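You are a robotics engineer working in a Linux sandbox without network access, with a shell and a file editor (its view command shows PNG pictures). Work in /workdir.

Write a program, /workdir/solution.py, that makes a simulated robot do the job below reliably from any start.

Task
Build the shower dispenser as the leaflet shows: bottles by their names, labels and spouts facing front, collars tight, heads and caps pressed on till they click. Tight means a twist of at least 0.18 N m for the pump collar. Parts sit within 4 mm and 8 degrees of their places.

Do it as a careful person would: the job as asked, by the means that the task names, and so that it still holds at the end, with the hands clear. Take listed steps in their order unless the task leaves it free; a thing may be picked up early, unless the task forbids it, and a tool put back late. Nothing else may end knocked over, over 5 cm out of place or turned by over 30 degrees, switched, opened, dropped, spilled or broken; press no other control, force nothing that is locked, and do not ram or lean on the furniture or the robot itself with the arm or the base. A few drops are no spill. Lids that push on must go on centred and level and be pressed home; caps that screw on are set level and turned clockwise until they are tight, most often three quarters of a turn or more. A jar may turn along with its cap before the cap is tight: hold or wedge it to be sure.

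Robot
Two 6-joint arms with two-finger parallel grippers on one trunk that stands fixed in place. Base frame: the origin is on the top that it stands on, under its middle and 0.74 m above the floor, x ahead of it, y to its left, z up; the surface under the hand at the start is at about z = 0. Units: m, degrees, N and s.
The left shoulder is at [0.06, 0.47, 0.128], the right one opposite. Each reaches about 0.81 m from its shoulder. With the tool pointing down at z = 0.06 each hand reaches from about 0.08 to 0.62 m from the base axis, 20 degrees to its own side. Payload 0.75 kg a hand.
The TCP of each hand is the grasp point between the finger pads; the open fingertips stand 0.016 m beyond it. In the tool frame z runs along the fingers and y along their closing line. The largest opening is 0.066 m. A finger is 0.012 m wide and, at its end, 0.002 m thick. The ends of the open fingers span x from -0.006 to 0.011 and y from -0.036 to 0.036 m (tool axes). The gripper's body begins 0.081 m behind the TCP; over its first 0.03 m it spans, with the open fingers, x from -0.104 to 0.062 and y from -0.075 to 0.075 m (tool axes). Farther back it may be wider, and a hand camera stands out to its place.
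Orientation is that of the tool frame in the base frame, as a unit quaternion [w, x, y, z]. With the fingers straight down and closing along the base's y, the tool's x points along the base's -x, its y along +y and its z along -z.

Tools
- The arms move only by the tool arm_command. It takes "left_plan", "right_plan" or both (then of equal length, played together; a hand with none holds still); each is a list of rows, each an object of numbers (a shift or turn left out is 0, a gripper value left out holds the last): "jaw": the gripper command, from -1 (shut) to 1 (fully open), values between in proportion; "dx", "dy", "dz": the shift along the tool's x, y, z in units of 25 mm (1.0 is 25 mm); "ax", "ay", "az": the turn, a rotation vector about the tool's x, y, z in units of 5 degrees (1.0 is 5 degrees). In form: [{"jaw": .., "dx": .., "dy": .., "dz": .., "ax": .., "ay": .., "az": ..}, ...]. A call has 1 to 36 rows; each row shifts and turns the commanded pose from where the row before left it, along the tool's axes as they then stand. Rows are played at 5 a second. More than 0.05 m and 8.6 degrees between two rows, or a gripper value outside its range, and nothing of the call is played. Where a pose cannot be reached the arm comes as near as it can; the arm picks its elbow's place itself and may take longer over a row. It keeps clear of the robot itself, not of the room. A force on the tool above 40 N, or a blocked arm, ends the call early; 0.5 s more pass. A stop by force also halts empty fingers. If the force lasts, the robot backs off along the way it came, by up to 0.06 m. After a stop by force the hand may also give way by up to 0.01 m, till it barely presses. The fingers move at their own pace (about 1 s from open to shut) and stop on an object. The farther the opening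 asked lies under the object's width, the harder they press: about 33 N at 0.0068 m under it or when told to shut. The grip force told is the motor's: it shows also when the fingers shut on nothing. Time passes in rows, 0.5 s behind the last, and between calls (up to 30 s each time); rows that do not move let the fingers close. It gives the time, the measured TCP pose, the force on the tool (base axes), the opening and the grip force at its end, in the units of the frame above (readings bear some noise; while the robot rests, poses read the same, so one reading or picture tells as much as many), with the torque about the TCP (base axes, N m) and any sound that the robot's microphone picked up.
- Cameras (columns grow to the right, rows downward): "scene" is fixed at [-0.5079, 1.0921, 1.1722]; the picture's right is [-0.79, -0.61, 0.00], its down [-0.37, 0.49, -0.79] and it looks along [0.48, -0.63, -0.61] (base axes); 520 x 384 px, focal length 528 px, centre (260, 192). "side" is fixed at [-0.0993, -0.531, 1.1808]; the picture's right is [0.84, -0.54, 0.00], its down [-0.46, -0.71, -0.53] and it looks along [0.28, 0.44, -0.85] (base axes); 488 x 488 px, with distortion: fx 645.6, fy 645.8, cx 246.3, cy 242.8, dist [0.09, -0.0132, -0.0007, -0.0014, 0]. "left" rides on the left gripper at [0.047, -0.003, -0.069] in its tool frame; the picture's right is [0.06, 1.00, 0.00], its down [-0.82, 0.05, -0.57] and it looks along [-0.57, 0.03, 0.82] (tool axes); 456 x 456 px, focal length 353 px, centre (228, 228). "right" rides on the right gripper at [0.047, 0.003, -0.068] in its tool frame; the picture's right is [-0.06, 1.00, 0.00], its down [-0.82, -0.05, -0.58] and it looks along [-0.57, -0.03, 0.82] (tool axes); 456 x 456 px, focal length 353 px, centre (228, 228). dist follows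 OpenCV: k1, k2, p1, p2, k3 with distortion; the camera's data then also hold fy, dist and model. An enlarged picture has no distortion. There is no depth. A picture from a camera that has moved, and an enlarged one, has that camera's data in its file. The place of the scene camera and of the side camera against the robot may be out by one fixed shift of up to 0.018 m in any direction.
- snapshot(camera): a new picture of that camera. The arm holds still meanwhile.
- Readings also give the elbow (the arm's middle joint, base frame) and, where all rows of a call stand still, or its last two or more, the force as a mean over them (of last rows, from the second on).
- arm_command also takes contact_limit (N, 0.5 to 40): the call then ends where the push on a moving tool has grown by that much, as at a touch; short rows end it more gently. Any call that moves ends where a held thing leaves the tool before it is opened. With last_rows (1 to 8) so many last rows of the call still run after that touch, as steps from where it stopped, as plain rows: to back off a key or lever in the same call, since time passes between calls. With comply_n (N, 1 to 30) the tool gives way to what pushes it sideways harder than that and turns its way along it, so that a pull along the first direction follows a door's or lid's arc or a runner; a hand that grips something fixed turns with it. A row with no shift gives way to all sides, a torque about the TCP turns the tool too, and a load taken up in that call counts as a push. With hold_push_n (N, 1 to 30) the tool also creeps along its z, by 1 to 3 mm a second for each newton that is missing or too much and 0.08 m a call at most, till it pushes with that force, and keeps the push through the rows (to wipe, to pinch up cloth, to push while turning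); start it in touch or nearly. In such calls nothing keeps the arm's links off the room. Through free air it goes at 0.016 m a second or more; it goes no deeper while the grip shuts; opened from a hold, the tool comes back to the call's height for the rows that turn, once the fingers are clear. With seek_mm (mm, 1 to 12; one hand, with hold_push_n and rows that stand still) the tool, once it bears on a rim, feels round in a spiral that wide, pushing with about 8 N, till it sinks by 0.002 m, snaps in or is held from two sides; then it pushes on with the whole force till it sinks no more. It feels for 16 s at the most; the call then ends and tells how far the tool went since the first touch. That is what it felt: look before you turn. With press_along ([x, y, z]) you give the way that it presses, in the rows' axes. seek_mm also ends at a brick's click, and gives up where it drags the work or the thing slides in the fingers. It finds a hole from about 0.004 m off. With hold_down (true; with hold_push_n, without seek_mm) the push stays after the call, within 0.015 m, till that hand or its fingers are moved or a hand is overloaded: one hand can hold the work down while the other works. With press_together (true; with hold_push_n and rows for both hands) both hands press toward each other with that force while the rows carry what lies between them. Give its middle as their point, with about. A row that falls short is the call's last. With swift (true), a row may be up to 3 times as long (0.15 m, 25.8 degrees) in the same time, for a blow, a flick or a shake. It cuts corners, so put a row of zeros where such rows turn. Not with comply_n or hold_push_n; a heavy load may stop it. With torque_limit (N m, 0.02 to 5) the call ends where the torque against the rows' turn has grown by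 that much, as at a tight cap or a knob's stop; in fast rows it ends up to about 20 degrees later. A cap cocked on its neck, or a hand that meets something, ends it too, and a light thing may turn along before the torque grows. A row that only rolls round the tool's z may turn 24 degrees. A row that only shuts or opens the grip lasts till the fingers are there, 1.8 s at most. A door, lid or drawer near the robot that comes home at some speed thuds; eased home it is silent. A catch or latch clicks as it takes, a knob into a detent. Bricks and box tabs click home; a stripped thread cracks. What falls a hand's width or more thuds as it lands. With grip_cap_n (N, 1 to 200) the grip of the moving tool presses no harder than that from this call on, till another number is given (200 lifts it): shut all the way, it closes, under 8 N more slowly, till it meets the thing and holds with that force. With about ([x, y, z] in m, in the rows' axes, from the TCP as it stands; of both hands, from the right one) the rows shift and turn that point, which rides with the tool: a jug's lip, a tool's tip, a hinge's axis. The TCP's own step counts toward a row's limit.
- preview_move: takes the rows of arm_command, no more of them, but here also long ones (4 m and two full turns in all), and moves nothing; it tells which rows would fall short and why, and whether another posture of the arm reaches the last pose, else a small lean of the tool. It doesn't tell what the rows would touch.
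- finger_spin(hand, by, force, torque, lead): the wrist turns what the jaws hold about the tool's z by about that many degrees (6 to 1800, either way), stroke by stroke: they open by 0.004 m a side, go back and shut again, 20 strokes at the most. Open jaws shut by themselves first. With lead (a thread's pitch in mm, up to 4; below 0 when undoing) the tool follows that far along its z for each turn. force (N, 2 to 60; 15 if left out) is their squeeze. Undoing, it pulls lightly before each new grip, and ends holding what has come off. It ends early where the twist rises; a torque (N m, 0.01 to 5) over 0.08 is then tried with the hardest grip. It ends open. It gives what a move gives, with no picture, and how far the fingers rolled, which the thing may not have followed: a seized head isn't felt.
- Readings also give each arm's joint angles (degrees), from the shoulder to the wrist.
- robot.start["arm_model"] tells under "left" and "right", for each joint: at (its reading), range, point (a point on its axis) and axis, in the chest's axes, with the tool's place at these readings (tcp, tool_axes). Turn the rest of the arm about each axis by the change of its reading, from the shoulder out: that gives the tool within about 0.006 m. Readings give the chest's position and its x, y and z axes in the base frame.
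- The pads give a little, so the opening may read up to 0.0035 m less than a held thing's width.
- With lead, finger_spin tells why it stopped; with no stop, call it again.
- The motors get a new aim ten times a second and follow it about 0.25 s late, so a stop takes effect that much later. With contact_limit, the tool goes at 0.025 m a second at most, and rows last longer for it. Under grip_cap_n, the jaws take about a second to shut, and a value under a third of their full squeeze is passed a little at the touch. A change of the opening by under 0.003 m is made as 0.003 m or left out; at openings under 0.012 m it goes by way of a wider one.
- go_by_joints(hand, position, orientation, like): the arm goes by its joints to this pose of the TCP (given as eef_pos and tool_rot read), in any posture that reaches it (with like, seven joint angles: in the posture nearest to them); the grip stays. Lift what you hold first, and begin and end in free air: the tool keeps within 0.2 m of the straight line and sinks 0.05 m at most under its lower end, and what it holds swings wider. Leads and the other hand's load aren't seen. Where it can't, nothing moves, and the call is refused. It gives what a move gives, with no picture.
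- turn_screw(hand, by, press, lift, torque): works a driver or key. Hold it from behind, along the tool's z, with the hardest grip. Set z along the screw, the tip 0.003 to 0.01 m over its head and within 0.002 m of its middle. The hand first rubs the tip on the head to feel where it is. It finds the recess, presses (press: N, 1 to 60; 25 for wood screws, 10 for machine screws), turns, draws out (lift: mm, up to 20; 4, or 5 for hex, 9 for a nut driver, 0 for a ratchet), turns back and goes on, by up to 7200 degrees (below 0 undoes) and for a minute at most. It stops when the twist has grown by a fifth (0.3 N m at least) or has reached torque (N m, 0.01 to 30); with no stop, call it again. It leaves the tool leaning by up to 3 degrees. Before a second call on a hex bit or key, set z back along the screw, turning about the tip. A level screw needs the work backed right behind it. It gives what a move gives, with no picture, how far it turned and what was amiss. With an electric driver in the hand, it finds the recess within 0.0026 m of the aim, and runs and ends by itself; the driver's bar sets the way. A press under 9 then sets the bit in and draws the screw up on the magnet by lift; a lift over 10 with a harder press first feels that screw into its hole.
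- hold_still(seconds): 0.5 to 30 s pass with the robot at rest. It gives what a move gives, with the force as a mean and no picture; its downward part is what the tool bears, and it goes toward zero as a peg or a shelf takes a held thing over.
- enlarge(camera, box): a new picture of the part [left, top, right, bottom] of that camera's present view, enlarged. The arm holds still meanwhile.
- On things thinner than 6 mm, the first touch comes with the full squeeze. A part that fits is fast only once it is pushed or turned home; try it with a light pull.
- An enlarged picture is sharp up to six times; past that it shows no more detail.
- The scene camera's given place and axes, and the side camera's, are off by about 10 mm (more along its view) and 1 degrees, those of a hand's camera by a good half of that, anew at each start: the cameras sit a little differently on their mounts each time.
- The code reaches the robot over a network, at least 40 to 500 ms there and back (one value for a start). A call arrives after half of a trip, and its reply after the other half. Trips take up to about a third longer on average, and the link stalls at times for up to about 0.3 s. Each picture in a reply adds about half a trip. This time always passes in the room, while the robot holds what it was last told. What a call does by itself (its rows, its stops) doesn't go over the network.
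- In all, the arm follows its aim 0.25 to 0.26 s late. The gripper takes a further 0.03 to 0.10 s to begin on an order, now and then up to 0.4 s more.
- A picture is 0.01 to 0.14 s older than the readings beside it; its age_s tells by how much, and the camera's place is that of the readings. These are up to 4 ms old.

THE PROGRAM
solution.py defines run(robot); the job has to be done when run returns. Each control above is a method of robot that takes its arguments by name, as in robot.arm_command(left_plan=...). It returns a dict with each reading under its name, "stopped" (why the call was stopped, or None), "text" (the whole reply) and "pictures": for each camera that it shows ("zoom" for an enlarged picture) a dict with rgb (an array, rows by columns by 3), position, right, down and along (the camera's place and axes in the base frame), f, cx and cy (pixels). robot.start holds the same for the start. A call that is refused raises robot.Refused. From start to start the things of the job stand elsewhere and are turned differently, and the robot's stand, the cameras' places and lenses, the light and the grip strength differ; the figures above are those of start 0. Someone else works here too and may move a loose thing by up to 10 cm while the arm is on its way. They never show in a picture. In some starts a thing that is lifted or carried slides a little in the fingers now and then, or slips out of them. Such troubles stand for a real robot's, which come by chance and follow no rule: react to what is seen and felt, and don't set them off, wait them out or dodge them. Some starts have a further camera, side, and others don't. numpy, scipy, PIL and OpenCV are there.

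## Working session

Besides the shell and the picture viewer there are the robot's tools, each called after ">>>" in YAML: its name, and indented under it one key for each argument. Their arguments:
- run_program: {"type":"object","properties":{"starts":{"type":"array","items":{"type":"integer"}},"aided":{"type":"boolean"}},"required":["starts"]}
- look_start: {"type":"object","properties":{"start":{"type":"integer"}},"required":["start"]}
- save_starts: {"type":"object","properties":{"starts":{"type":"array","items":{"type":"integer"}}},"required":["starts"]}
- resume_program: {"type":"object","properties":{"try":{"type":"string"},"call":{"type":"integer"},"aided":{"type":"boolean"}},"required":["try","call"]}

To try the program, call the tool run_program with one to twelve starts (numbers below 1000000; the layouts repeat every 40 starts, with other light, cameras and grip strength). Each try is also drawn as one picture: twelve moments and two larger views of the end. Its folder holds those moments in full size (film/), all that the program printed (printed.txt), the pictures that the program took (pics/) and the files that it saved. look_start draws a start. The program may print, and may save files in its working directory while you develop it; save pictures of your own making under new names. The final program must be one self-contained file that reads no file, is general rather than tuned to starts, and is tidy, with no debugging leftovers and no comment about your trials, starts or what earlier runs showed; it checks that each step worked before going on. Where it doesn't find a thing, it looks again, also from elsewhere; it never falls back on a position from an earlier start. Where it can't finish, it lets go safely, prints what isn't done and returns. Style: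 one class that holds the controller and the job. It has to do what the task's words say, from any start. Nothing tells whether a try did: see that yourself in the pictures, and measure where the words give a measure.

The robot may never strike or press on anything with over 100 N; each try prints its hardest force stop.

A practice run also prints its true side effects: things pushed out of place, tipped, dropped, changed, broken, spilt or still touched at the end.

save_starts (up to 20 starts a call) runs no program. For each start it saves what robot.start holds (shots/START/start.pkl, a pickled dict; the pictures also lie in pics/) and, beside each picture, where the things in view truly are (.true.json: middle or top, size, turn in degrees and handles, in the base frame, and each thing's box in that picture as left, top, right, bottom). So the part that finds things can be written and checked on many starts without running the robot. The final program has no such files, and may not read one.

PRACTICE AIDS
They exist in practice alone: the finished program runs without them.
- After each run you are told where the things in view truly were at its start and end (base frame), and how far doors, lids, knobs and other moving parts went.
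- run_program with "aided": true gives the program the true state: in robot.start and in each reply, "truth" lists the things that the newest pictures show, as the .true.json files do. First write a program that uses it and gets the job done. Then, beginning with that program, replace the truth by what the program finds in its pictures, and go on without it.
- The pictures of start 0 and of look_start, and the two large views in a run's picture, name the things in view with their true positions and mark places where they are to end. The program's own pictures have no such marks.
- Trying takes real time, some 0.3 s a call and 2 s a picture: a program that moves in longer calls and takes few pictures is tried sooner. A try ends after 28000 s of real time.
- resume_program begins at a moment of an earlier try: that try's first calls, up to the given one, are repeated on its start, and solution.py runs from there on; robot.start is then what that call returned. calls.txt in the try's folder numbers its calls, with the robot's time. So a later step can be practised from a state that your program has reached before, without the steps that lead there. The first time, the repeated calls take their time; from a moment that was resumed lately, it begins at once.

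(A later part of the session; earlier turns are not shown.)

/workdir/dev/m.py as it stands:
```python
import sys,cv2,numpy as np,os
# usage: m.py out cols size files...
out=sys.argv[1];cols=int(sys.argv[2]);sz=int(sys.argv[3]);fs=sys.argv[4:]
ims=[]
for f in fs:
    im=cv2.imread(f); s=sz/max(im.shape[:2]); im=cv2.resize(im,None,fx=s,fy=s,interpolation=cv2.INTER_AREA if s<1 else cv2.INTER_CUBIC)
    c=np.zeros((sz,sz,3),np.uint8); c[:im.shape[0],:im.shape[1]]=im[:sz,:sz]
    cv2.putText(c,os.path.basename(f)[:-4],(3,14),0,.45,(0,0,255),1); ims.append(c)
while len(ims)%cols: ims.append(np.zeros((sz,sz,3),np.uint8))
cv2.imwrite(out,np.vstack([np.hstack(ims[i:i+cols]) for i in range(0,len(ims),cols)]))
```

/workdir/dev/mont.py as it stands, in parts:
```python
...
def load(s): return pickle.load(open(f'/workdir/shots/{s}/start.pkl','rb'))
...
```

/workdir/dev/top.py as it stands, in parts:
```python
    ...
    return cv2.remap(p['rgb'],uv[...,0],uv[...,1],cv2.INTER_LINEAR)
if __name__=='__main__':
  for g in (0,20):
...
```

>>> run_program:
  starts: [8]
  aided: true

```text
start 8: the program ran to its end; ended at 104 s after 69 calls; force stops 0; side effects: none; picture: runs/006_start8/film.png
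truly, at the start (base frame, m): lock bar middle [0.27, 0.337, 0.004], turned 98.0 degrees; drip grid middle [0.089, 0.202, 0.007], turned -104.0 degrees; shampoo dispenser bottle middle [0.44, 0.315, 0.056], turned -54.0 degrees; soap pump middle [0.467, -0.193, 0.074], turned -87.0 degrees; conditioner dispenser bottle middle [0.454, 0.449, 0.056], turned -144.0 degrees; soap pump middle [0.469, -0.243, 0.074], turned -87.0 degrees; shower gel dispenser bottle middle [0.431, 0.211, 0.056], turned -100.0 degrees; soap pump middle [0.472, -0.293, 0.074], turned -87.0 degrees; pump collar middle [0.345, -0.114, 0.008], turned -97.0 degrees; pump head middle [0.144, -0.117, 0.009], turned 41.0 degrees; pump collar middle [0.37, -0.219, 0.008], turned -78.0 degrees; pump head middle [0.309, -0.233, 0.009], turned -92.0 degrees; pump collar middle [0.35, -0.317, 0.008], turned -89.0 degrees; pump head middle [0.194, -0.345, 0.009], turned -142.0 degrees; lock cap middle [0.175, -0.029, 0.008], turned -76.0 degrees; lock cap middle [0.139, 0.04, 0.008], turned -85.0 degrees
truly, at the end (base frame, m): lock bar middle [0.27, 0.337, 0.004], turned 98.0 degrees; drip grid middle [0.089, 0.202, 0.007], turned -104.0 degrees; shampoo dispenser bottle middle [0.44, 0.315, 0.056], turned -54.0 degrees; soap pump middle [0.467, -0.193, 0.074], turned -87.0 degrees; conditioner dispenser bottle middle [0.454, 0.449, 0.056], turned -144.0 degrees; soap pump middle [0.469, -0.243, 0.074], turned -87.0 degrees; shower gel dispenser bottle middle [0.431, 0.211, 0.056], turned -100.0 degrees; soap pump middle [0.472, -0.293, 0.074], turned -87.0 degrees; pump collar middle [0.345, -0.114, 0.008], turned -97.0 degrees; pump head middle [0.144, -0.117, 0.009], turned 41.0 degrees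; pump collar middle [0.37, -0.219, 0.008], turned -78.0 degrees; pump head middle [0.309, -0.233, 0.009], turned -92.0 degrees; pump collar middle [0.35, -0.317, 0.008], turned -89.0 degrees; pump head middle [0.194, -0.345, 0.009], turned -142.0 degrees; lock cap middle [0.175, -0.029, 0.008], turned -76.0 degrees; lock cap middle [0.139, 0.04, 0.008], turned -85.0 degrees
0.4 110.2  75.8]
(0, 15, 0.36) t 51.4 [ 0.139  -0.0165  0.2361] off [-0.8  1.8 -9.9] [-1.5 -0.4 -0.1] F [0.9, 9.9, 4.5] [-0.17, 0.08, 0.02] w 0.0659 0.1 {}
   fk [ 0.3683  0.1976 -0.0368] [82.  11.  75.4 -4.5 80.5 82.2]
skip [ 0.1303 -0.0717  0.176 ] [ 85.1333  -9.4721 117.7561 -16.6606  39.3251  95.0001]
(30, 0, 0.3) t 53.8 [ 0.2028 -0.0055  0.2148] off [-1.  -1.5  1.8] [ 0.  -0.5  0. ] F [-3.9, -11.9, -5.7] [0.21, -0.13, -0.01] w 0.0659 0.1 {}
   fk [-0.1799  0.1775 -0.334 ] [73.1 27.  54.2 -0.4 98.7 43. ]
(60, 0, 0.3) t 56.0 [ 0.2356 -0.0341  0.2014] off [ -0.4   2.1 -11.6] [-1.4  0.1 -0.3] F [3.9, 13.4, 5.3] [-0.23, 0.06, -0.05] w 0.0659 0.0 {}
   fk [ 0.15   -0.2285  0.4351] [68.2 23.8 61.8 -0.4 95.8  8.3]
(60, 20, 0.4) t 58.4 [ 0.1791 -0.157   0.2366] off [ 1.3  1.  -2.9] [-0.8 -0.1 -0.1] F [3.5, 5.8, 3.0] [-0.17, 0.12, 0.0] w 0.0659 0.1 {}
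   fk [ 0.0165 -0.2365  0.4436] [ 70.1 -17.1 108.4  -1.7  69.4  10.4]
(90, 0, 0.3) t 61.0 [ 0.2786 -0.0497  0.2154] off [-1.4 -1.7  2.4] [ 0.3 -0.3  0. ] F [-5.4, -10.3, -6.2] [0.19, -0.05, -0.01] w 0.0659 0.0 {}
   fk [-0.1017 -0.2791  0.3178] [ 62.6  23.5  59.6  -0.2  96.5 -27.5]
(90, 0, 0.36) t 62.9 [ 0.2798 -0.0727  0.2527] off [ -0.2   2.3 -13.7] [-1.5  0.6  0. ] F [-1.4, -1.2, -4.5] [0.21, -0.05, 0.0] w 0.0659 0.1 {}
   fk [ 0.2909  0.     -0.2532] [ 61.1  22.1  54.7  -0.2 104.9 -29. ]
(130, 10, 0.33) t 65.5 [ 0.3313 -0.0695  0.2194] off [ 1.2  3.4 -9. ] [-1.3  0.5 -0. ] F [7.0, 10.9, 4.0] [-0.27, 0.09, 0.02] w 0.0659 0.2 {}
   fk [ 0.224  -0.0773  0.2521] [ 55.2  19.3  65.8   1.6  86.4 -74.8]
(170, 15, 0.33) t 68.0 [ 0.3555 -0.034   0.2413] off [-1.1 -2.2  3.2] [-0.1 -0.3 -0.1] F [-7.0, -10.1, -7.0] [0.1, -0.09, -0.03] w 0.0659 0.0 {}
   fk [ 0.6372 -0.5092 -0.2719] [  54.8   25.2   53.3    2.6   86.7 -114.9]
(220, 35, 0.36) t 70.8 [ 0.3057 -0.0334  0.2716] off [ 2.1  2.1 -8.3] [-0.9  0.4 -0.4] F [5.2, 9.2, 4.1] [-0.14, 0.14, 0.02] w 0.0659 0.1 {}
   fk [ 0.1601 -0.0174  0.2354] [  59.     6.    80.7    4.7   59.6 -161.8]
 t 98.2 [0.152  0.2204 0.0988] off [ 2.   0.4 -1.2] [ 0.3 -0.2  0.2] F [2.4, -5.6, 0.4] [0.17, 0.05, -0.02] w 0.0659 0.2 {}
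 t 99.8 [0.152  0.2202 0.0987] off [ 2.   0.2 -1.3] [ 0.2 -0.2  0.2] F [1.6, -3.9, 0.5] [0.17, 0.02, 0.0] w 0.045 0.1 {}
 t 101.6 [0.1518 0.2206 0.0986] off [ 1.8  0.6 -1.4] [ 0.1 -0.2  0.2] F [2.3, -4.5, -0.2] [0.18, 0.01, -0.01] w 0.0202 0.0 {}
 t 103.3 [0.1513 0.2209 0.0987] off [ 1.3  0.9 -1.3] [ 0.3 -0.3  0.2] F [0.2, 0.7, -2.3] [-0.16, 0.0, -0.02] w 0.0 25.9 {}
```

```bash
cd /workdir; head -26 runs/006_start8/printed.txt | grep -v fk; F=($(ls runs/006_start8/pics/*.png | grep -v /000_)); echo ${#F[@]}; python3 dev/m.py view/a.png 4 456 ${F[0]} ${F[2]} ${F[3]} ${F[7]} ${F[10]} ${F[14]} ${F[19]} ${F[@]: -9}
```

```text
(90, 20, 0.33) t 6.1 [0.244  0.0096 0.2463] off [  1.5  -2.2 -10.8] [1.3 0.1 0. ] F [4.0, -8.5, 4.2] [0.13, 0.12, -0.02] w 0.0659 0.0 {}
(45, 15, 0.33) t 8.7 [0.1813 0.0171 0.2299] off [  0.   -3.8 -10.2] [1.1 0.1 0.4] F [2.3, -5.8, 1.0] [-0.17, 0.02, 0.03] w 0.0659 0.1 {}
(0, 0, 0.3) t 11.3 [0.1903 0.0416 0.2157] off [-1.7  1.6  2.7] [-0.1 -0.5  0.5] F [-2.9, 7.5, -4.0] [-0.14, -0.1, 0.05] w 0.0659 0.0 {}
(0, 15, 0.36) t 13.3 [0.1363 0.0944 0.2389] off [ 0.1 -1.9 -5.4] [ 1.2  0.  -0.1] F [1.4, -6.2, 3.7] [0.17, 0.08, 0.02] w 0.0659 0.0 {}
skip [0.1236 0.1473 0.1725] [-87.0349 -23.4809 131.0888  20.6428  41.6924 -98.7669]
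(-30, 0, 0.3) t 15.7 [0.2031 0.0861 0.2163] off [-0.7  2.1  3.3] [-0.4 -0.5  0.5] F [-2.7, 7.0, -3.2] [-0.15, -0.09, 0.05] w 0.0659 0.1 {}
(-60, 0, 0.3) t 18.0 [0.237  0.1142 0.2081] off [ 1.  -2.  -4.9] [0.7 0.1 0.2] F [1.9, -6.1, 0.2] [-0.06, -0.07, 0.04] w 0.0659 0.1 {}
(-60, 20, 0.4) t 20.5 [0.1734 0.2345 0.2403] off [ 1.  -0.9  1. ] [-0.  -0.1  0.1] F [3.0, -4.4, 1.9] [-0.02, 0.08, -0.02] w 0.0659 0.0 {}
(-90, 0, 0.3) t 23.1 [0.2783 0.1303 0.216 ] off [-1.7  2.3  3. ] [-0.3 -0.2  0.2] F [-3.6, 6.0, -2.9] [-0.14, -0.09, 0.03] w 0.0659 0.1 {}
(-90, 0, 0.36) t 24.9 [0.28   0.1546 0.2578] off [ 0.  -0.4 -8.6] [1.1 0.8 0.2] F [-0.3, -0.1, -4.4] [-0.15, -0.13, -0.01] w 0.0659 0.1 {}
(-130, 10, 0.33) t 27.6 [0.3293 0.1511 0.2254] off [ 1.6 -0.9 -4. ] [0.6 0.4 0.1] F [4.0, -5.8, 3.0] [0.15, 0.06, 0.04] w 0.0659 0.0 {}
(-170, 15, 0.33) t 30.0 [0.3522 0.1131 0.2416] off [-0.8  2.8  1.8] [-0.1 -0.1  0.3] F [-4.0, 5.4, -2.6] [0.06, 0.1, 0.03] w 0.0659 0.1 {}
(-220, 35, 0.36) t 32.9 [0.2954 0.1105 0.2773] off [ 1.7 -1.  -4.4] [0.5 0.3 0.3] F [4.1, -5.4, 3.1] [0.15, 0.13, 0.03] w 0.0659 0.0 {}
(-90, 20, 0.33) t 43.9 [0.248  0.0649 0.26  ] off [ 0.7 -0.9  2. ] [-0.  -0.5  0.1] F [-4.7, -14.5, -8.4] [0.2, -0.07, 0.03] w 0.0659 0.1 {}
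33
```

View /workdir/view/a.png

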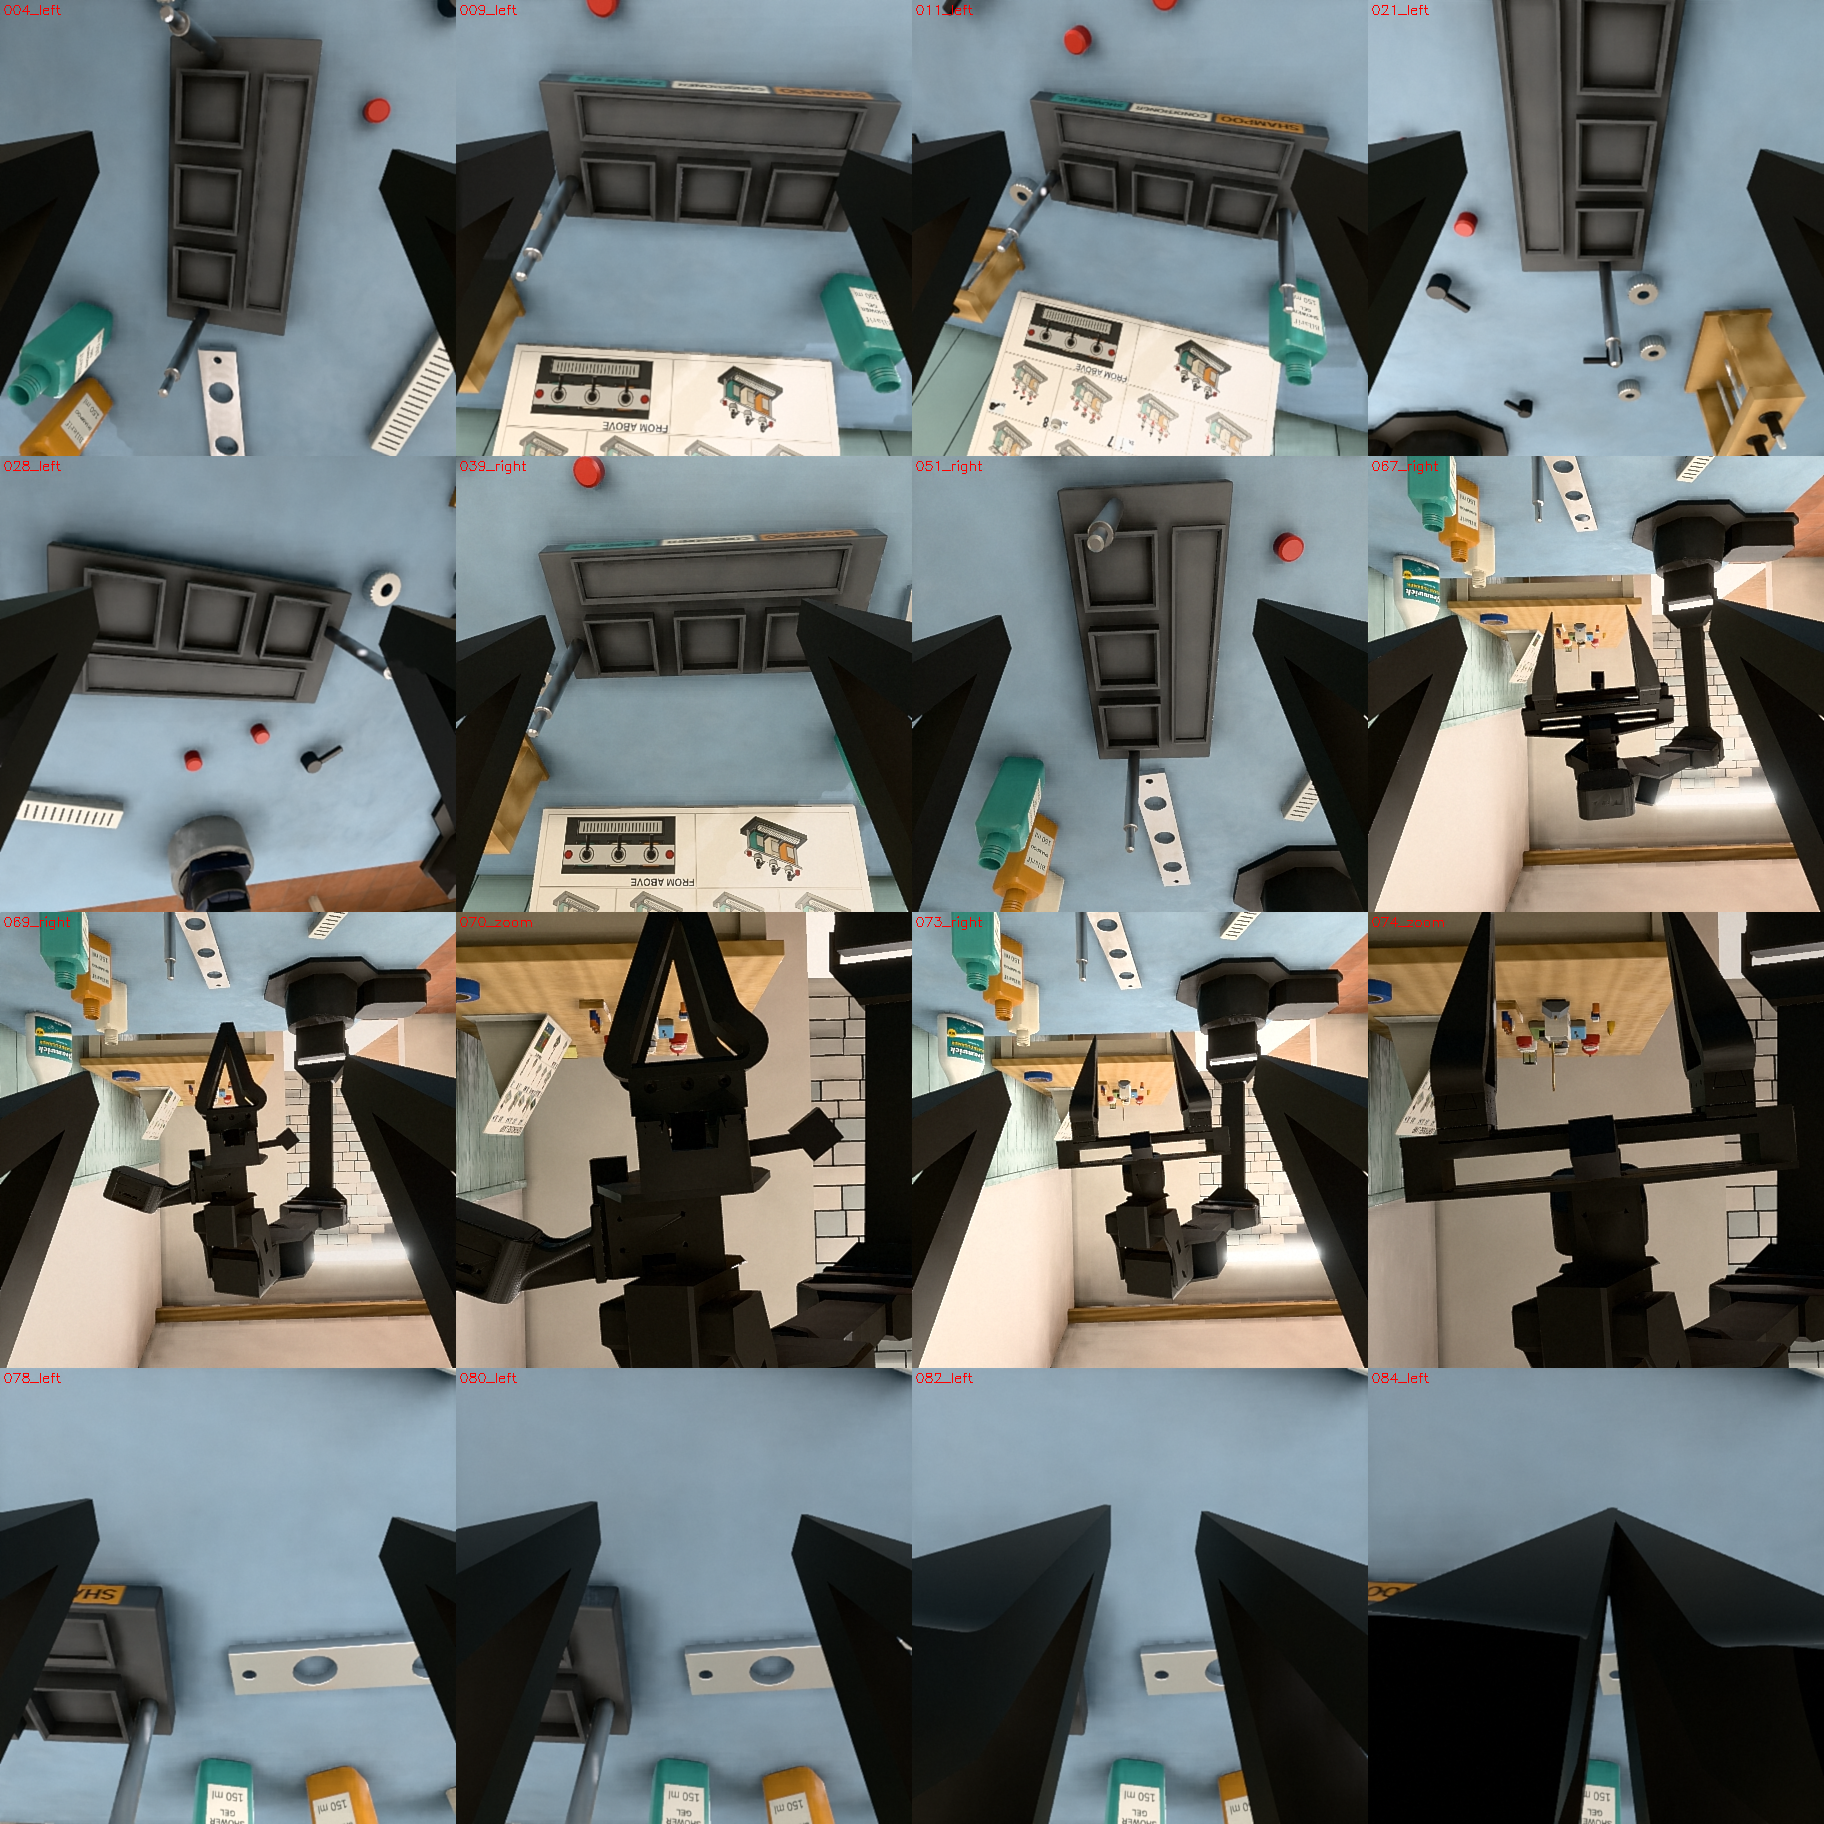

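```bash
cd /workdir; cat > dev/a1.py <<'E'
import pickle,cv2,numpy as np
from scipy.optimize import least_squares
from scipy.spatial.transform import Rotation as Rot
np.set_printoptions(precision=4,suppress=True,linewidth=200)
im=cv2.imread('runs/006_start8/pics/051_right.png')
c=cv2.resize(im[10:410,130:340],None,fx=3.5,fy=3.5,interpolation=cv2.INTER_CUBIC)
im=cv2.imread('runs/006_start8/pics/039_right.png')
d=cv2.rotate(cv2.resize(im[60:290,50:450],None,fx=3.5,fy=3.5,interpolation=cv2.INTER_CUBIC),0)
cv2.imwrite('view/a.png',(255*(np.hstack([c,d])/255)**.7))
E
python3 dev/a1.py
```

```text
[ WARN:0@0.416] global loadsave.cpp:1063 imwrite_ Unsupported depth image for selected encoder is fallbacked to CV_8U.
```

View /workdir/view/a.png

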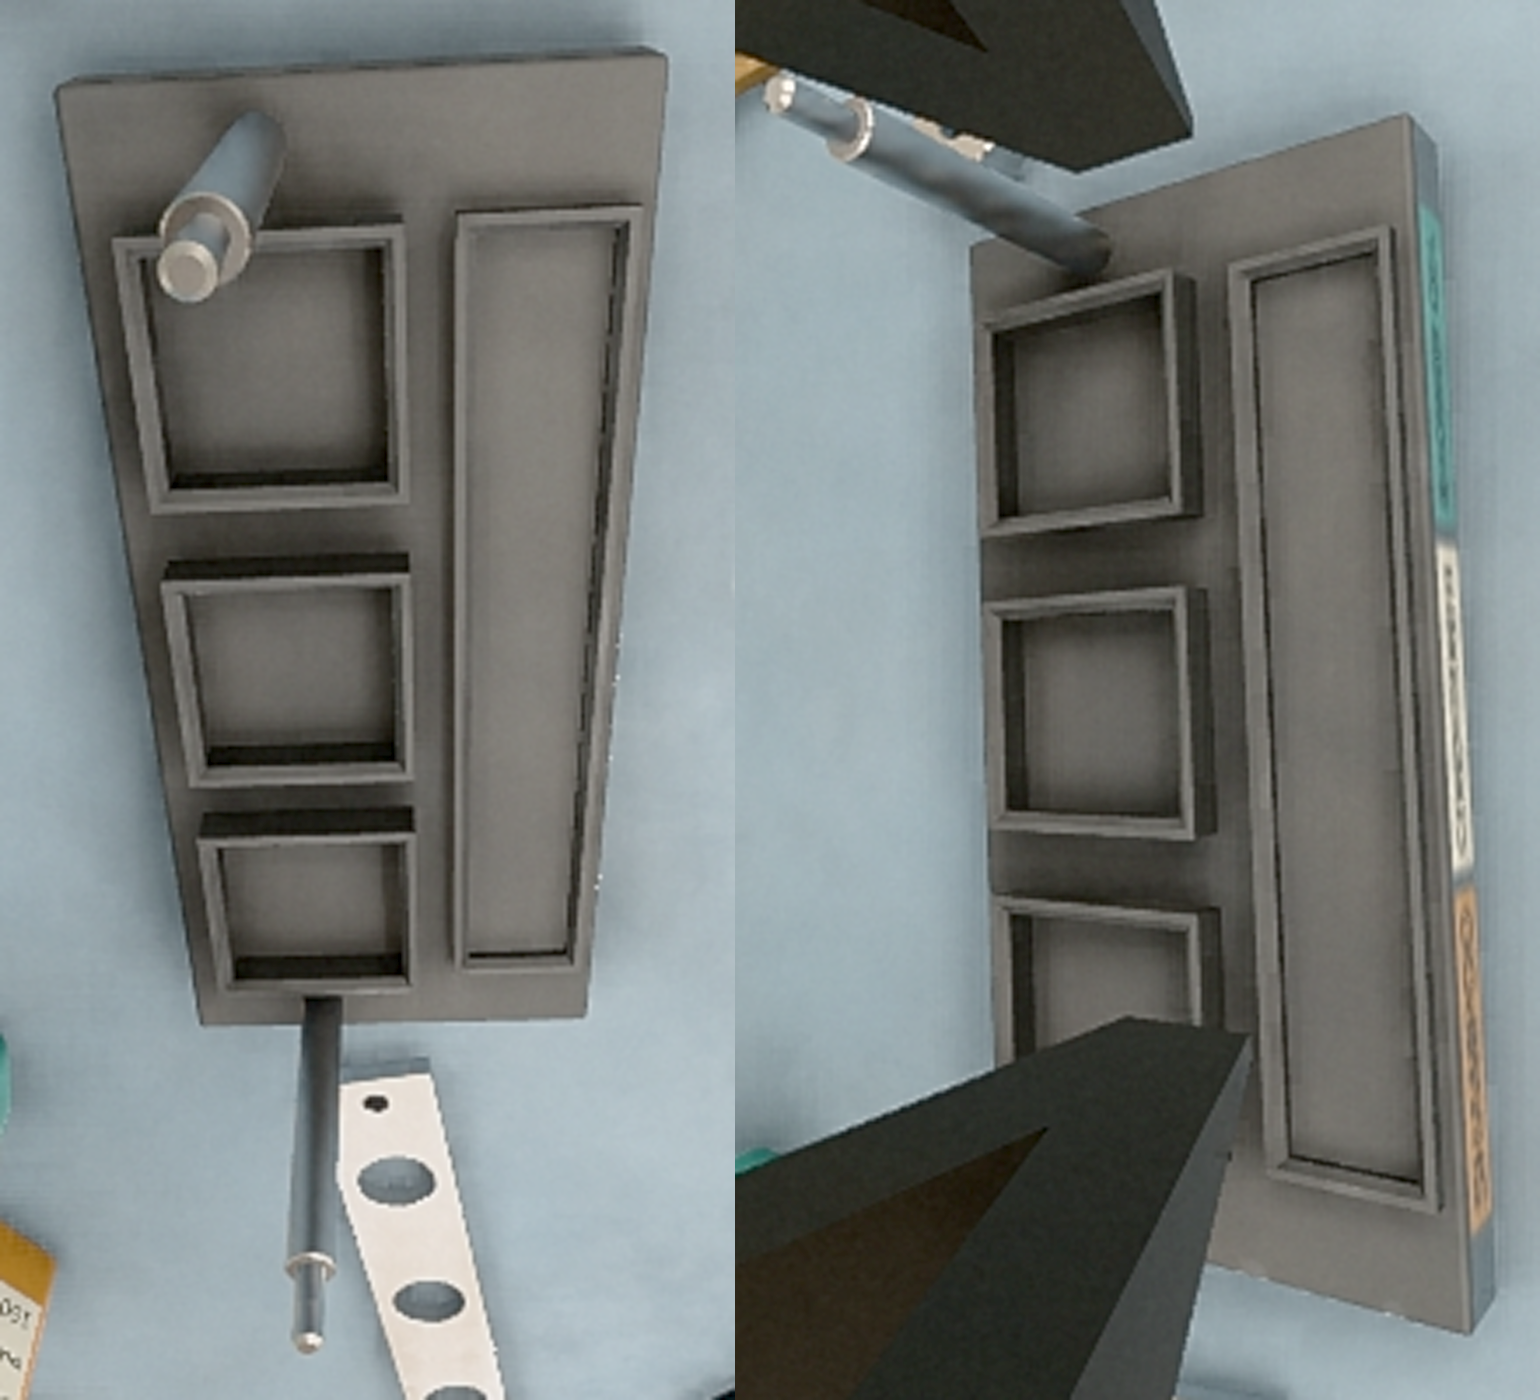

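```bash
cd /workdir; cat > dev/a1.py <<'E'
import pickle,cv2,numpy as np
from scipy.optimize import least_squares
from scipy.spatial.transform import Rotation as Rot
import json
np.set_printoptions(precision=4,suppress=True,linewidth=200)
names='xb xf H p a hp tb tf tl ht py zs zt'.split()
d0=[.035,-.075,.016,.068,.028,.028,-.038,-.07,.098,.022,.113,.11,.13]
def pts(d):
    xb,xf,H,p,a,hp,tb,tf,tl,ht,py,zs,zt=d;L=.13
    pk=lambda c:[(a,c-a,hp),(-a,c-a,hp),(-a,c+a,hp),(a,c+a,hp)]
    tr=[(tb,-tl,ht),(tf,-tl,ht),(tf,tl,ht),(tb,tl,ht)]
    A=[(xb,-L,H),(xf,-L,H),(xf,L,H),(xb,L,H),(xb,-L,0),(xf,-L,0)]+pk(-p)+pk(0)+pk(p)+tr+[(0,-py,zt),(0,py,zt),(0,-py,zs),(0,py,zs)]
    B=[(xf,-L,H),(xb,-L,H),(xf,L,H),(xf,-L,0),(xf,L,0)]+pk(-p)+pk(0)+tr+[(0,-py,zt),(0,-py,zs)]
    return np.array(A),np.array(B)
a=np.array([(55,88),(668,55),(586,1017),(201,1025),(72,78),(643,46),(112,239),(404,226),(409,502),(152,515),(161,582),(410,573),(414,780),(191,787),(198,839),(415,832),(411,986),(219,993),(456,211),(643,206),(574,966),(462,969),(185,271),(309,1343),(205,238),(311,1268)])/3.5+[130,10]
b=np.array([(1408,114),(971,246),(1471,1334),(1436,145),(1494,1293),(981,324),(1173,270),(1181,517),(984,538),(985,602),(1186,586),(1195,839),(992,828),(1229,265),(1391,226),(1426,1207),(1266,1175),(778,94),(848,128)])
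b=np.c_[b[:,1],1540-b[:,0]]/3.5+[50,60]
C=[json.load(open(f'runs/006_start8/pics/{n}_right.json')) for n in('051','039')]
def res(x):
    out=[]
    for i,(X,uv,c) in enumerate(zip(pts(x[:13]),(a,b),C)):
        R=Rot.from_rotvec(x[13+6*i:16+6*i]).as_matrix()@np.c_[c['right'],c['down'],c['along']]
        Y=(X+[.3,.04,0]-c['position']-x[16+6*i:19+6*i])@R
        out.append((Y[:,:2]/Y[:,2:]*c['f']+228-uv).ravel())
    return np.concatenate(out)
s=least_squares(res,np.r_[d0,np.zeros(12)],x_scale=.01,loss='soft_l1',f_scale=.3)
print(dict(zip(names,s.x.round(4).tolist())),s.x[13:],s.fun.std())
E
python3 dev/a1.py
```

```text
{'xb': 0.0391, 'xf': -0.0807, 'H': 0.0209, 'p': 0.075, 'a': 0.029, 'hp': 0.0335, 'tb': -0.0398, 'tf': -0.0767, 'tl': 0.1045, 'ht': 0.0257, 'py': 0.1192, 'zs': 0.1138, 'zt': 0.1331} [-0.0209 -0.0108  0.0119  0.0003 -0.0174  0.0113 -0.0306 -0.0439  0.0078 -0.0057 -0.0105  0.0086] 0.6130558280758429
```

```bash
cd /workdir; cat > dev/vis0.py <<'E'
import numpy as np, cv2
from scipy.spatial.transform import Rotation as Rot
def frame(R=np.eye(3),p=(0,0,0)):
    T=np.eye(4);T[:3,:3]=R;T[:3,3]=p;return T
def inv(T): return frame(T[:3,:3].T,-T[:3,:3].T@T[:3,3])
def apply(T,X): return np.asarray(X)@T[:3,:3].T+T[:3,3]
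def twist(x): return frame(Rot.from_rotvec(x[3:6]).as_matrix(),x[:3])
def untwist(T): return np.r_[T[:3,3],Rot.from_matrix(T[:3,:3]).as_rotvec()]
def campose(p):
    U,_,V=np.linalg.svd(np.c_[p['right'],p['down'],p['along']]); return frame(U@V,p['position'])
class View:
    def __init__(s,p):
        s.rgb=p['rgb']; s.f=p['f']; s.c=np.array([p['cx'],p['cy']])-.5; s.T=campose(p)
        s.img=np.log(cv2.GaussianBlur(s.rgb.astype(np.float32),(0,0),.7)+25)
        s.free=np.ones(s.rgb.shape[:2],np.uint8)
    def px(s,Y): return Y[...,:2]/np.maximum(Y[...,2:],1e-3)*s.f+s.c
    def sample(s,im,uv,mode=cv2.INTER_LINEAR):
        uv=uv.astype(np.float32); return cv2.remap(im,uv[...,0],uv[...,1],mode,borderMode=cv2.BORDER_REPLICATE)
    def ok(s,uv):
        h,w=s.free.shape; k=(uv[:,0]>3)&(uv[:,0]<w-4)&(uv[:,1]>3)&(uv[:,1]<h-4)
        return k&(s.sample(s.free,uv[None],cv2.INTER_NEAREST)[0]>0)
    def search(s,uv,n,reach,pol):
        t=np.arange(-reach-1,reach+1.01,.5); tg=n[:,::-1]*[1,-1]
        P=sum(s.sample(s.img,uv[:,None]+n[:,None]*t[None,:,None]+k*tg[:,None],cv2.INTER_CUBIC) for k in(-1.5,0,1.5))/3
        D=P[:,2:]-P[:,:-2]; g=np.linalg.norm(D,axis=2); g=g*(D.sum(2)*pol[:,None]>=0); t=t[1:-1]
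        pk=(g[:,1:-1]>=g[:,:-2])&(g[:,1:-1]>g[:,2:])
        sc=pk*g[:,1:-1]*np.exp(-.5*(t[1:-1]/reach)**2); i=sc.argmax(1)+1; r=np.arange(len(uv))
        a,b,c=g[r,i-1],g[r,i],g[r,i+1]
        return t[i]+.25*(a-c)/np.minimum(a-2*b+c,-1e-6)*(sc.max(1)>0), b*(sc.max(1)>0)
class Shape:
    def __init__(s): s.X=[];s.D=[];s.pol=[];s.boxes=[];s.cyls=[];s.id=[]
    def line(s,a,b,n,pol=0):
        a,b=np.array(a,float),np.array(b,float); t=(np.arange(n)[:,None]+.5)/n
        s.X.append(a+(b-a)*t); s.D.append(np.tile((b-a)/np.linalg.norm(b-a),(n,1))); s.pol.append(np.full(n,pol))
    def rect(s,x0,x1,y0,y1,z,nx,ny,pol=0):
        c=[(x0,y0,z),(x1,y0,z),(x1,y1,z),(x0,y1,z)]
        for i in range(4): s.line(c[i],c[(i+1)%4],ny if i%2 else nx,pol)
    def circle(s,x,y,z,r,n,pol=0):
        a=np.arange(n)*2*np.pi/n; s.X.append(np.c_[x+r*np.cos(a),y+r*np.sin(a),np.full(n,z)]); s.D.append(np.c_[-np.sin(a),np.cos(a),0*a]); s.pol.append(np.full(n,pol))
    def box(s,lo,hi): s.boxes.append((np.array(lo),np.array(hi)))
    def cyl(s,a,b,r,n): s.cyls.append((np.array(a,float),np.array(b,float),r,n))
    def edges(s,eye):
        X,D,pol=list(s.X),list(s.D),list(s.pol)
        for a,b,r,n in s.cyls:
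            if not n: continue
            d=(b-a)/np.linalg.norm(b-a); e=eye-a; e=e-d*(e@d); L=np.linalg.norm(e); e/=L; c=min(r/L,1); t=(np.arange(n)[:,None]+.5)/n
            for sg in(-1,1):
                X.append(a+(b-a)*t+r*(c*e+sg*np.sqrt(1-c*c)*np.cross(d,e))); D.append(np.tile(d,(n,1))); pol.append(np.zeros(n))
        s.id=np.concatenate([np.full(len(x),i) for i,x in enumerate(X)])
        return np.vstack(X),np.vstack(D),np.concatenate(pol)
    def hides(s,eye,X,m=-.0001):
        V=X-eye; V=np.where(abs(V)<1e-9,1e-9,V); hid=np.zeros(len(X),bool)
        for lo,hi in s.boxes:
            t0,t1=(lo-m-eye)/V,(hi+m-eye)/V; hid|=np.maximum(np.minimum(t0,t1).max(1),0)<np.minimum(np.maximum(t0,t1).min(1),1)
        for a,b,r,n in s.cyls:
            L=np.linalg.norm(b-a); d=(b-a)/L; e=eye-a; vz=V@d; ez=e@d; Vp=V-vz[:,None]*d; ep=e-ez*d
            A=(Vp*Vp).sum(1)+1e-15;B=Vp@ep;disc=B*B-A*(ep@ep-(r+m)**2); q=np.sqrt(np.maximum(disc,0))
            t0,t1=(-m-ez)/vz,(L+m-ez)/vz
            hid|=(disc>0)&(np.maximum(np.maximum((-B-q)/A,np.minimum(t0,t1)),0)<np.minimum(np.minimum((-B+q)/A,np.maximum(t0,t1)),1))
        return hid
def visible(v,sh,M):
    eye=inv(M)[:3,3]; X,D,pol=sh.edges(eye); Y=apply(M,X); uv=v.px(Y); t=v.px(apply(M,X+D*1e-4))-uv
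    n=t[:,::-1]*[1,-1]/(np.linalg.norm(t,axis=1)[:,None]+1e-12)
    k=v.ok(uv)&~sh.hides(eye,X)&(Y[:,2]>.01); return np.nonzero(k)[0],X[k],uv[k],n[k],pol[k]
def refine(v,sh,M,reaches=(6,4,3,2,2,1.5),sig=(.05,)*3+(.3,)*3):
    M0=M
    for R in reaches:
        k,X,uv,n,pol=visible(v,sh,M); d,g=v.search(uv,n,R,pol)
        J=np.stack([((v.px(apply(M@twist(e*1e-5),X))-uv)*n).sum(1)/1e-5 for e in np.eye(6)],1)
        w0=np.minimum(g/.1,1); x=np.zeros(6); P=np.diag(1/np.square(sig)); off=untwist(inv(M0)@M)
        for it in range(6):
            w=w0/(1+((d-J@x)/(R*.25))**2)**2; x=np.linalg.solve(J.T@(J*w[:,None])+P,J.T@(w*d)-P@off)
        M=M@twist(x)
    return M,float(np.mean(w0*(abs(d-J@x)<.7))),len(k)
def maps(v):
    if not hasattr(v,'om'):
        gx=cv2.Sobel(v.img,cv2.CV_32F,1,0,scale=1/8); gy=cv2.Sobel(v.img,cv2.CV_32F,0,1,scale=1/8)
        a,b,c=(gx*gx).sum(2),(gx*gy).sum(2),(gy*gy).sum(2); th=.5*np.arctan2(2*b,a-c); m=np.sqrt(a+c); m=m*m/(m*m+.08**2)
        v.om=[cv2.GaussianBlur((m*(np.cos(th-k*np.pi/12)**2)**6-.25*m).astype(np.float32)*v.free,(0,0),1.5) for k in range(12)]
    return v.om
def coarse(v,sh,Ms,R):
    om=[np.pad(o,R) for o in maps(v)]; out=[]
    for M in Ms:
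        k,X,uv,n,pol=visible(v,sh,M); b=np.round(np.arctan2(n[:,1],n[:,0])/np.pi*12).astype(int)%12; S=np.zeros((2*R+1,)*2,np.float32)
        if len(k)<10: continue
        for (x,y),bb in zip(np.round(uv).astype(int),b): S+=om[bb][y:y+2*R+1,x:x+2*R+1]
        j=np.array(np.unravel_index(S.argmax(),S.shape))[::-1]-R
        c=apply(M,X).mean(0); M=M.copy(); M[:2,3]+=j/v.f*c[2]; out.append((S.max(),M))
    return sorted(out,key=lambda a:-a[0])
def draw(v,sh,M,z=2,im=None,col=(0,255,0)):
    if im is None: im=cv2.resize(v.rgb[...,::-1],None,fx=z,fy=z,interpolation=cv2.INTER_CUBIC)
    for p in visible(v,sh,M)[2]: cv2.circle(im,tuple(np.round(((p+.5)*z-.5)*16).astype(int).tolist()),14,col,-1,cv2.LINE_AA,4)
    return im
E
cat > dev/a2.py <<'E'
import pickle,sys
from vis0 import *
from scipy.optimize import least_squares
np.set_printoptions(precision=4,suppress=True,linewidth=200)
d0={'xb': 0.0391, 'xf': -0.0807, 'H': 0.0209, 'p': 0.075, 'a': 0.029, 'hp': 0.0335, 'tb': -0.0398, 'tf': -0.0767, 'tl': 0.1045, 'ht': 0.0257, 'py': 0.1192, 'zs': 0.1138, 'zt': 0.1331,'r1':.0063,'r2':.0038}
d0={k:v*.124/.13 for k,v in d0.items()}
def tray(d):
    xb,xf,H,p,a,hp,tb,tf,tl,ht,py,zs,zt,r1,r2=d;L=.124
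    s=Shape(); s.box((xf,-L,0),(xb,L,H)); s.rect(xf,xb,-L,L,H,20,40); s.rect(xf,xb,-L,L,0,10,20,-1)
    for x in(xf,xb):
        for y in(-L,L): s.line((x,y,0),(x,y,H),3)
    for c in(-p,0,p): s.box((-a,c-a,H),(a,c+a,hp)); s.rect(-a,a,c-a,c+a,hp,8,8,1)
    s.box((tf,-tl,H),(tb,tl,ht)); s.rect(tf,tb,-tl,tl,ht,5,20,1)
    for y in(-py,py): s.cyl((0,y,H),(0,y,zs),r1,20); s.cyl((0,y,zs),(0,y,zt),r2,6); s.circle(0,y,zs,r1,12); s.circle(0,y,zt,r2,10)
    return s
def view(e):
    v=View(e['pic'])
    P={'left':[[(0,156),(96,125),(105,175),(0,405)],[(456,164),(392,144),(374,190),(456,390)]],'right':[[(0,170),(94,153),(105,193),(0,405)],[(456,170),(348,137),(335,180),(456,440)]]}[e['cam']]
    for q in P: cv2.fillPoly(v.free,[np.array(q)],0)
    return v
if __name__=='__main__':
    L=[e for e in pickle.load(open('runs/006_start8/log.pkl','rb')) if e['tag']=='tray']; V=[view(e) for e in L]
    d=np.array(list(d0.values())); sh=tray(d); Ms=[]
    for v in V:
        c=coarse(v,sh,[inv(v.T)@twist([.3,.045,z,0,0,np.radians(a)]) for a in(-4,-2,0,2,4) for z in(-.016,-.008,0,.008,.016)],45)
        M,q,n=max((refine(v,sh,m) for _,m in c[:5]),key=lambda a:a[1]); Ms.append(M)
    for it in range(3):
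        sh=tray(d); obs=[]
        for i,v in enumerate(V):
            Ms[i],q,n=refine(v,sh,Ms[i],(4,3,2,2))
            k,X,uv,n,pol=visible(v,sh,Ms[i]); dd,g=v.search(uv,n,2,pol); obs.append((k,uv+n*dd[:,None],n,np.sqrt(np.minimum(g/.1,1))))
            if it==2: print(L[i]['cam'],round(q,2),len(k),untwist(v.T@Ms[i])*[1,1,1,57.3,57.3,57.3])
        def res(x):
            sh=tray(x[:15]); out=[]
            for i,(v,(k,uv,n,w)) in enumerate(zip(V,obs)):
                M=Ms[i]@twist(x[15+6*i:21+6*i]); X=sh.edges(inv(M)[:3,3])[0][k]; out.append(((v.px(apply(M,X))-uv)*n).sum(1)*w)
            return np.concatenate(out)
        ids=np.concatenate([np.full(len(o[0]),i) for i,o in enumerate(obs)]); x=np.r_[d,np.zeros(6*len(V))]
        for _ in range(3):
            r=res(x); J=np.zeros((len(r),len(x)))
            for j in range(15): e=x.copy();e[j]+=1e-6;J[:,j]=(res(e)-r)/1e-6
            for j in range(6): e=x.copy();e[15+j::6]+=1e-6;J[np.arange(len(r)),15+6*ids+j]=(res(e)-r)/1e-6
            dx=0*x
            for _ in range(5): w=1/(1+((r+J@dx)/.5)**2)**2; dx=-np.linalg.solve(J.T@(J*w[:,None]),J.T@(w*r))
            x=x+dx
        d=x[:15]; Ms=[M@twist(x[15+6*i:21+6*i]) for i,M in enumerate(Ms)]
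        print(dict(zip(d0,d.round(4).tolist())),np.median(abs(r)))
    pickle.dump((d,Ms),open('dev/tray8.pkl','wb'))
    ims=[draw(V[i],tray(d),Ms[i],1.6) for i in(0,3,14,19)]
    cv2.imwrite('view/a.png',np.vstack([np.hstack(ims[:2]),np.hstack(ims[2:])]))
E
time python3 dev/a2.py
```

```text
{'xb': 0.0374, 'xf': -0.0773, 'H': 0.0184, 'p': 0.0716, 'a': 0.0279, 'hp': 0.0311, 'tb': -0.0378, 'tf': -0.0735, 'tl': 0.0994, 'ht': 0.0242, 'py': 0.1127, 'zs': 0.1067, 'zt': 0.1253, 'r1': 0.0058, 'r2': 0.0034} 0.21458895755614948
{'xb': 0.0375, 'xf': -0.0775, 'H': 0.017, 'p': 0.0715, 'a': 0.0279, 'hp': 0.0302, 'tb': -0.0378, 'tf': -0.0734, 'tl': 0.0992, 'ht': 0.0236, 'py': 0.1123, 'zs': 0.1058, 'zt': 0.1243, 'r1': 0.0058, 'r2': 0.0034} 0.18770967193912694
left 0.84 405 [0.285  0.0576 0.0157 0.995  3.3466 0.9196]
left 0.74 404 [0.2806 0.0651 0.0117 1.3918 3.153  1.0799]
left 0.79 283 [0.2808 0.0698 0.0137 1.4992 3.0745 0.9629]
left 0.76 389 [0.2809 0.0766 0.0051 1.7974 3.0373 1.3606]
left 0.41 369 [ 0.2911  0.0687 -0.0005 -1.5449  0.4277 -0.3713]
left 0.38 378 [ 0.2987  0.0711 -0.0071  1.2972 -2.649   1.125 ]
left 0.36 410 [ 0.3002  0.0577 -0.0301 -0.1253  3.3898  0.1086]
left 0.5 315 [ 0.2966  0.0621  0.0036 -0.2391  1.9145  0.8477]
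left 0.44 422 [ 0.29    0.0594 -0.0189  0.3126  2.3774  0.8885]
left 0.75 418 [0.2988 0.066  0.0184 0.328  3.1014 0.8843]
left 0.69 297 [ 0.2985  0.0595  0.0206 -0.0305  3.3802  0.857 ]
left 0.83 400 [0.2902 0.0578 0.0181 0.1394 3.4891 0.6561]
right 0.93 311 [ 0.2875  0.0691  0.0068  2.8153  1.3945 -0.0905]
right 0.81 391 [ 0.2826  0.0631  0.003   2.4659  1.9155 -0.2646]
right 0.8 327 [ 0.2852  0.0577  0.0034  1.887   1.7507 -0.3056]
right 0.79 307 [ 0.2813  0.056   0.0019  1.8302  2.1296 -0.5364]
right 0.79 331 [ 0.2878  0.0541  0.0046  1.5938  1.726  -0.7458]
right 0.83 427 [ 0.293   0.0535  0.0064  1.6322  1.2252 -0.8209]
right 0.81 436 [ 0.2922  0.0527  0.0084  1.6242  1.4848 -0.9903]
right 0.9 419 [ 0.2974  0.0559  0.0079  1.7648  0.6067 -0.7286]
right 0.87 421 [ 0.2976  0.0566  0.0089  1.7133  0.4454 -0.5496]
right 0.73 433 [ 0.3028  0.0597  0.0111  2.0752  0.0314 -0.9414]
right 0.47 350 [ 0.2989  0.0652  0.0043 -0.7328  2.0433 -0.0856]
right 0.79 406 [ 0.2967  0.0688  0.0164  3.1752  0.4523 -1.0271]
{'xb': 0.0376, 'xf': -0.0774, 'H': 0.0168, 'p': 0.0714, 'a': 0.0279, 'hp': 0.0302, 'tb': -0.0377, 'tf': -0.0734, 'tl': 0.0992, 'ht': 0.0235, 'py': 0.1122, 'zs': 0.1057, 'zt': 0.1242, 'r1': 0.0058, 'r2': 0.0034} 0.1818072713201854
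real	0m7.534s
user	0m8.409s
sys	0m0.487s
```

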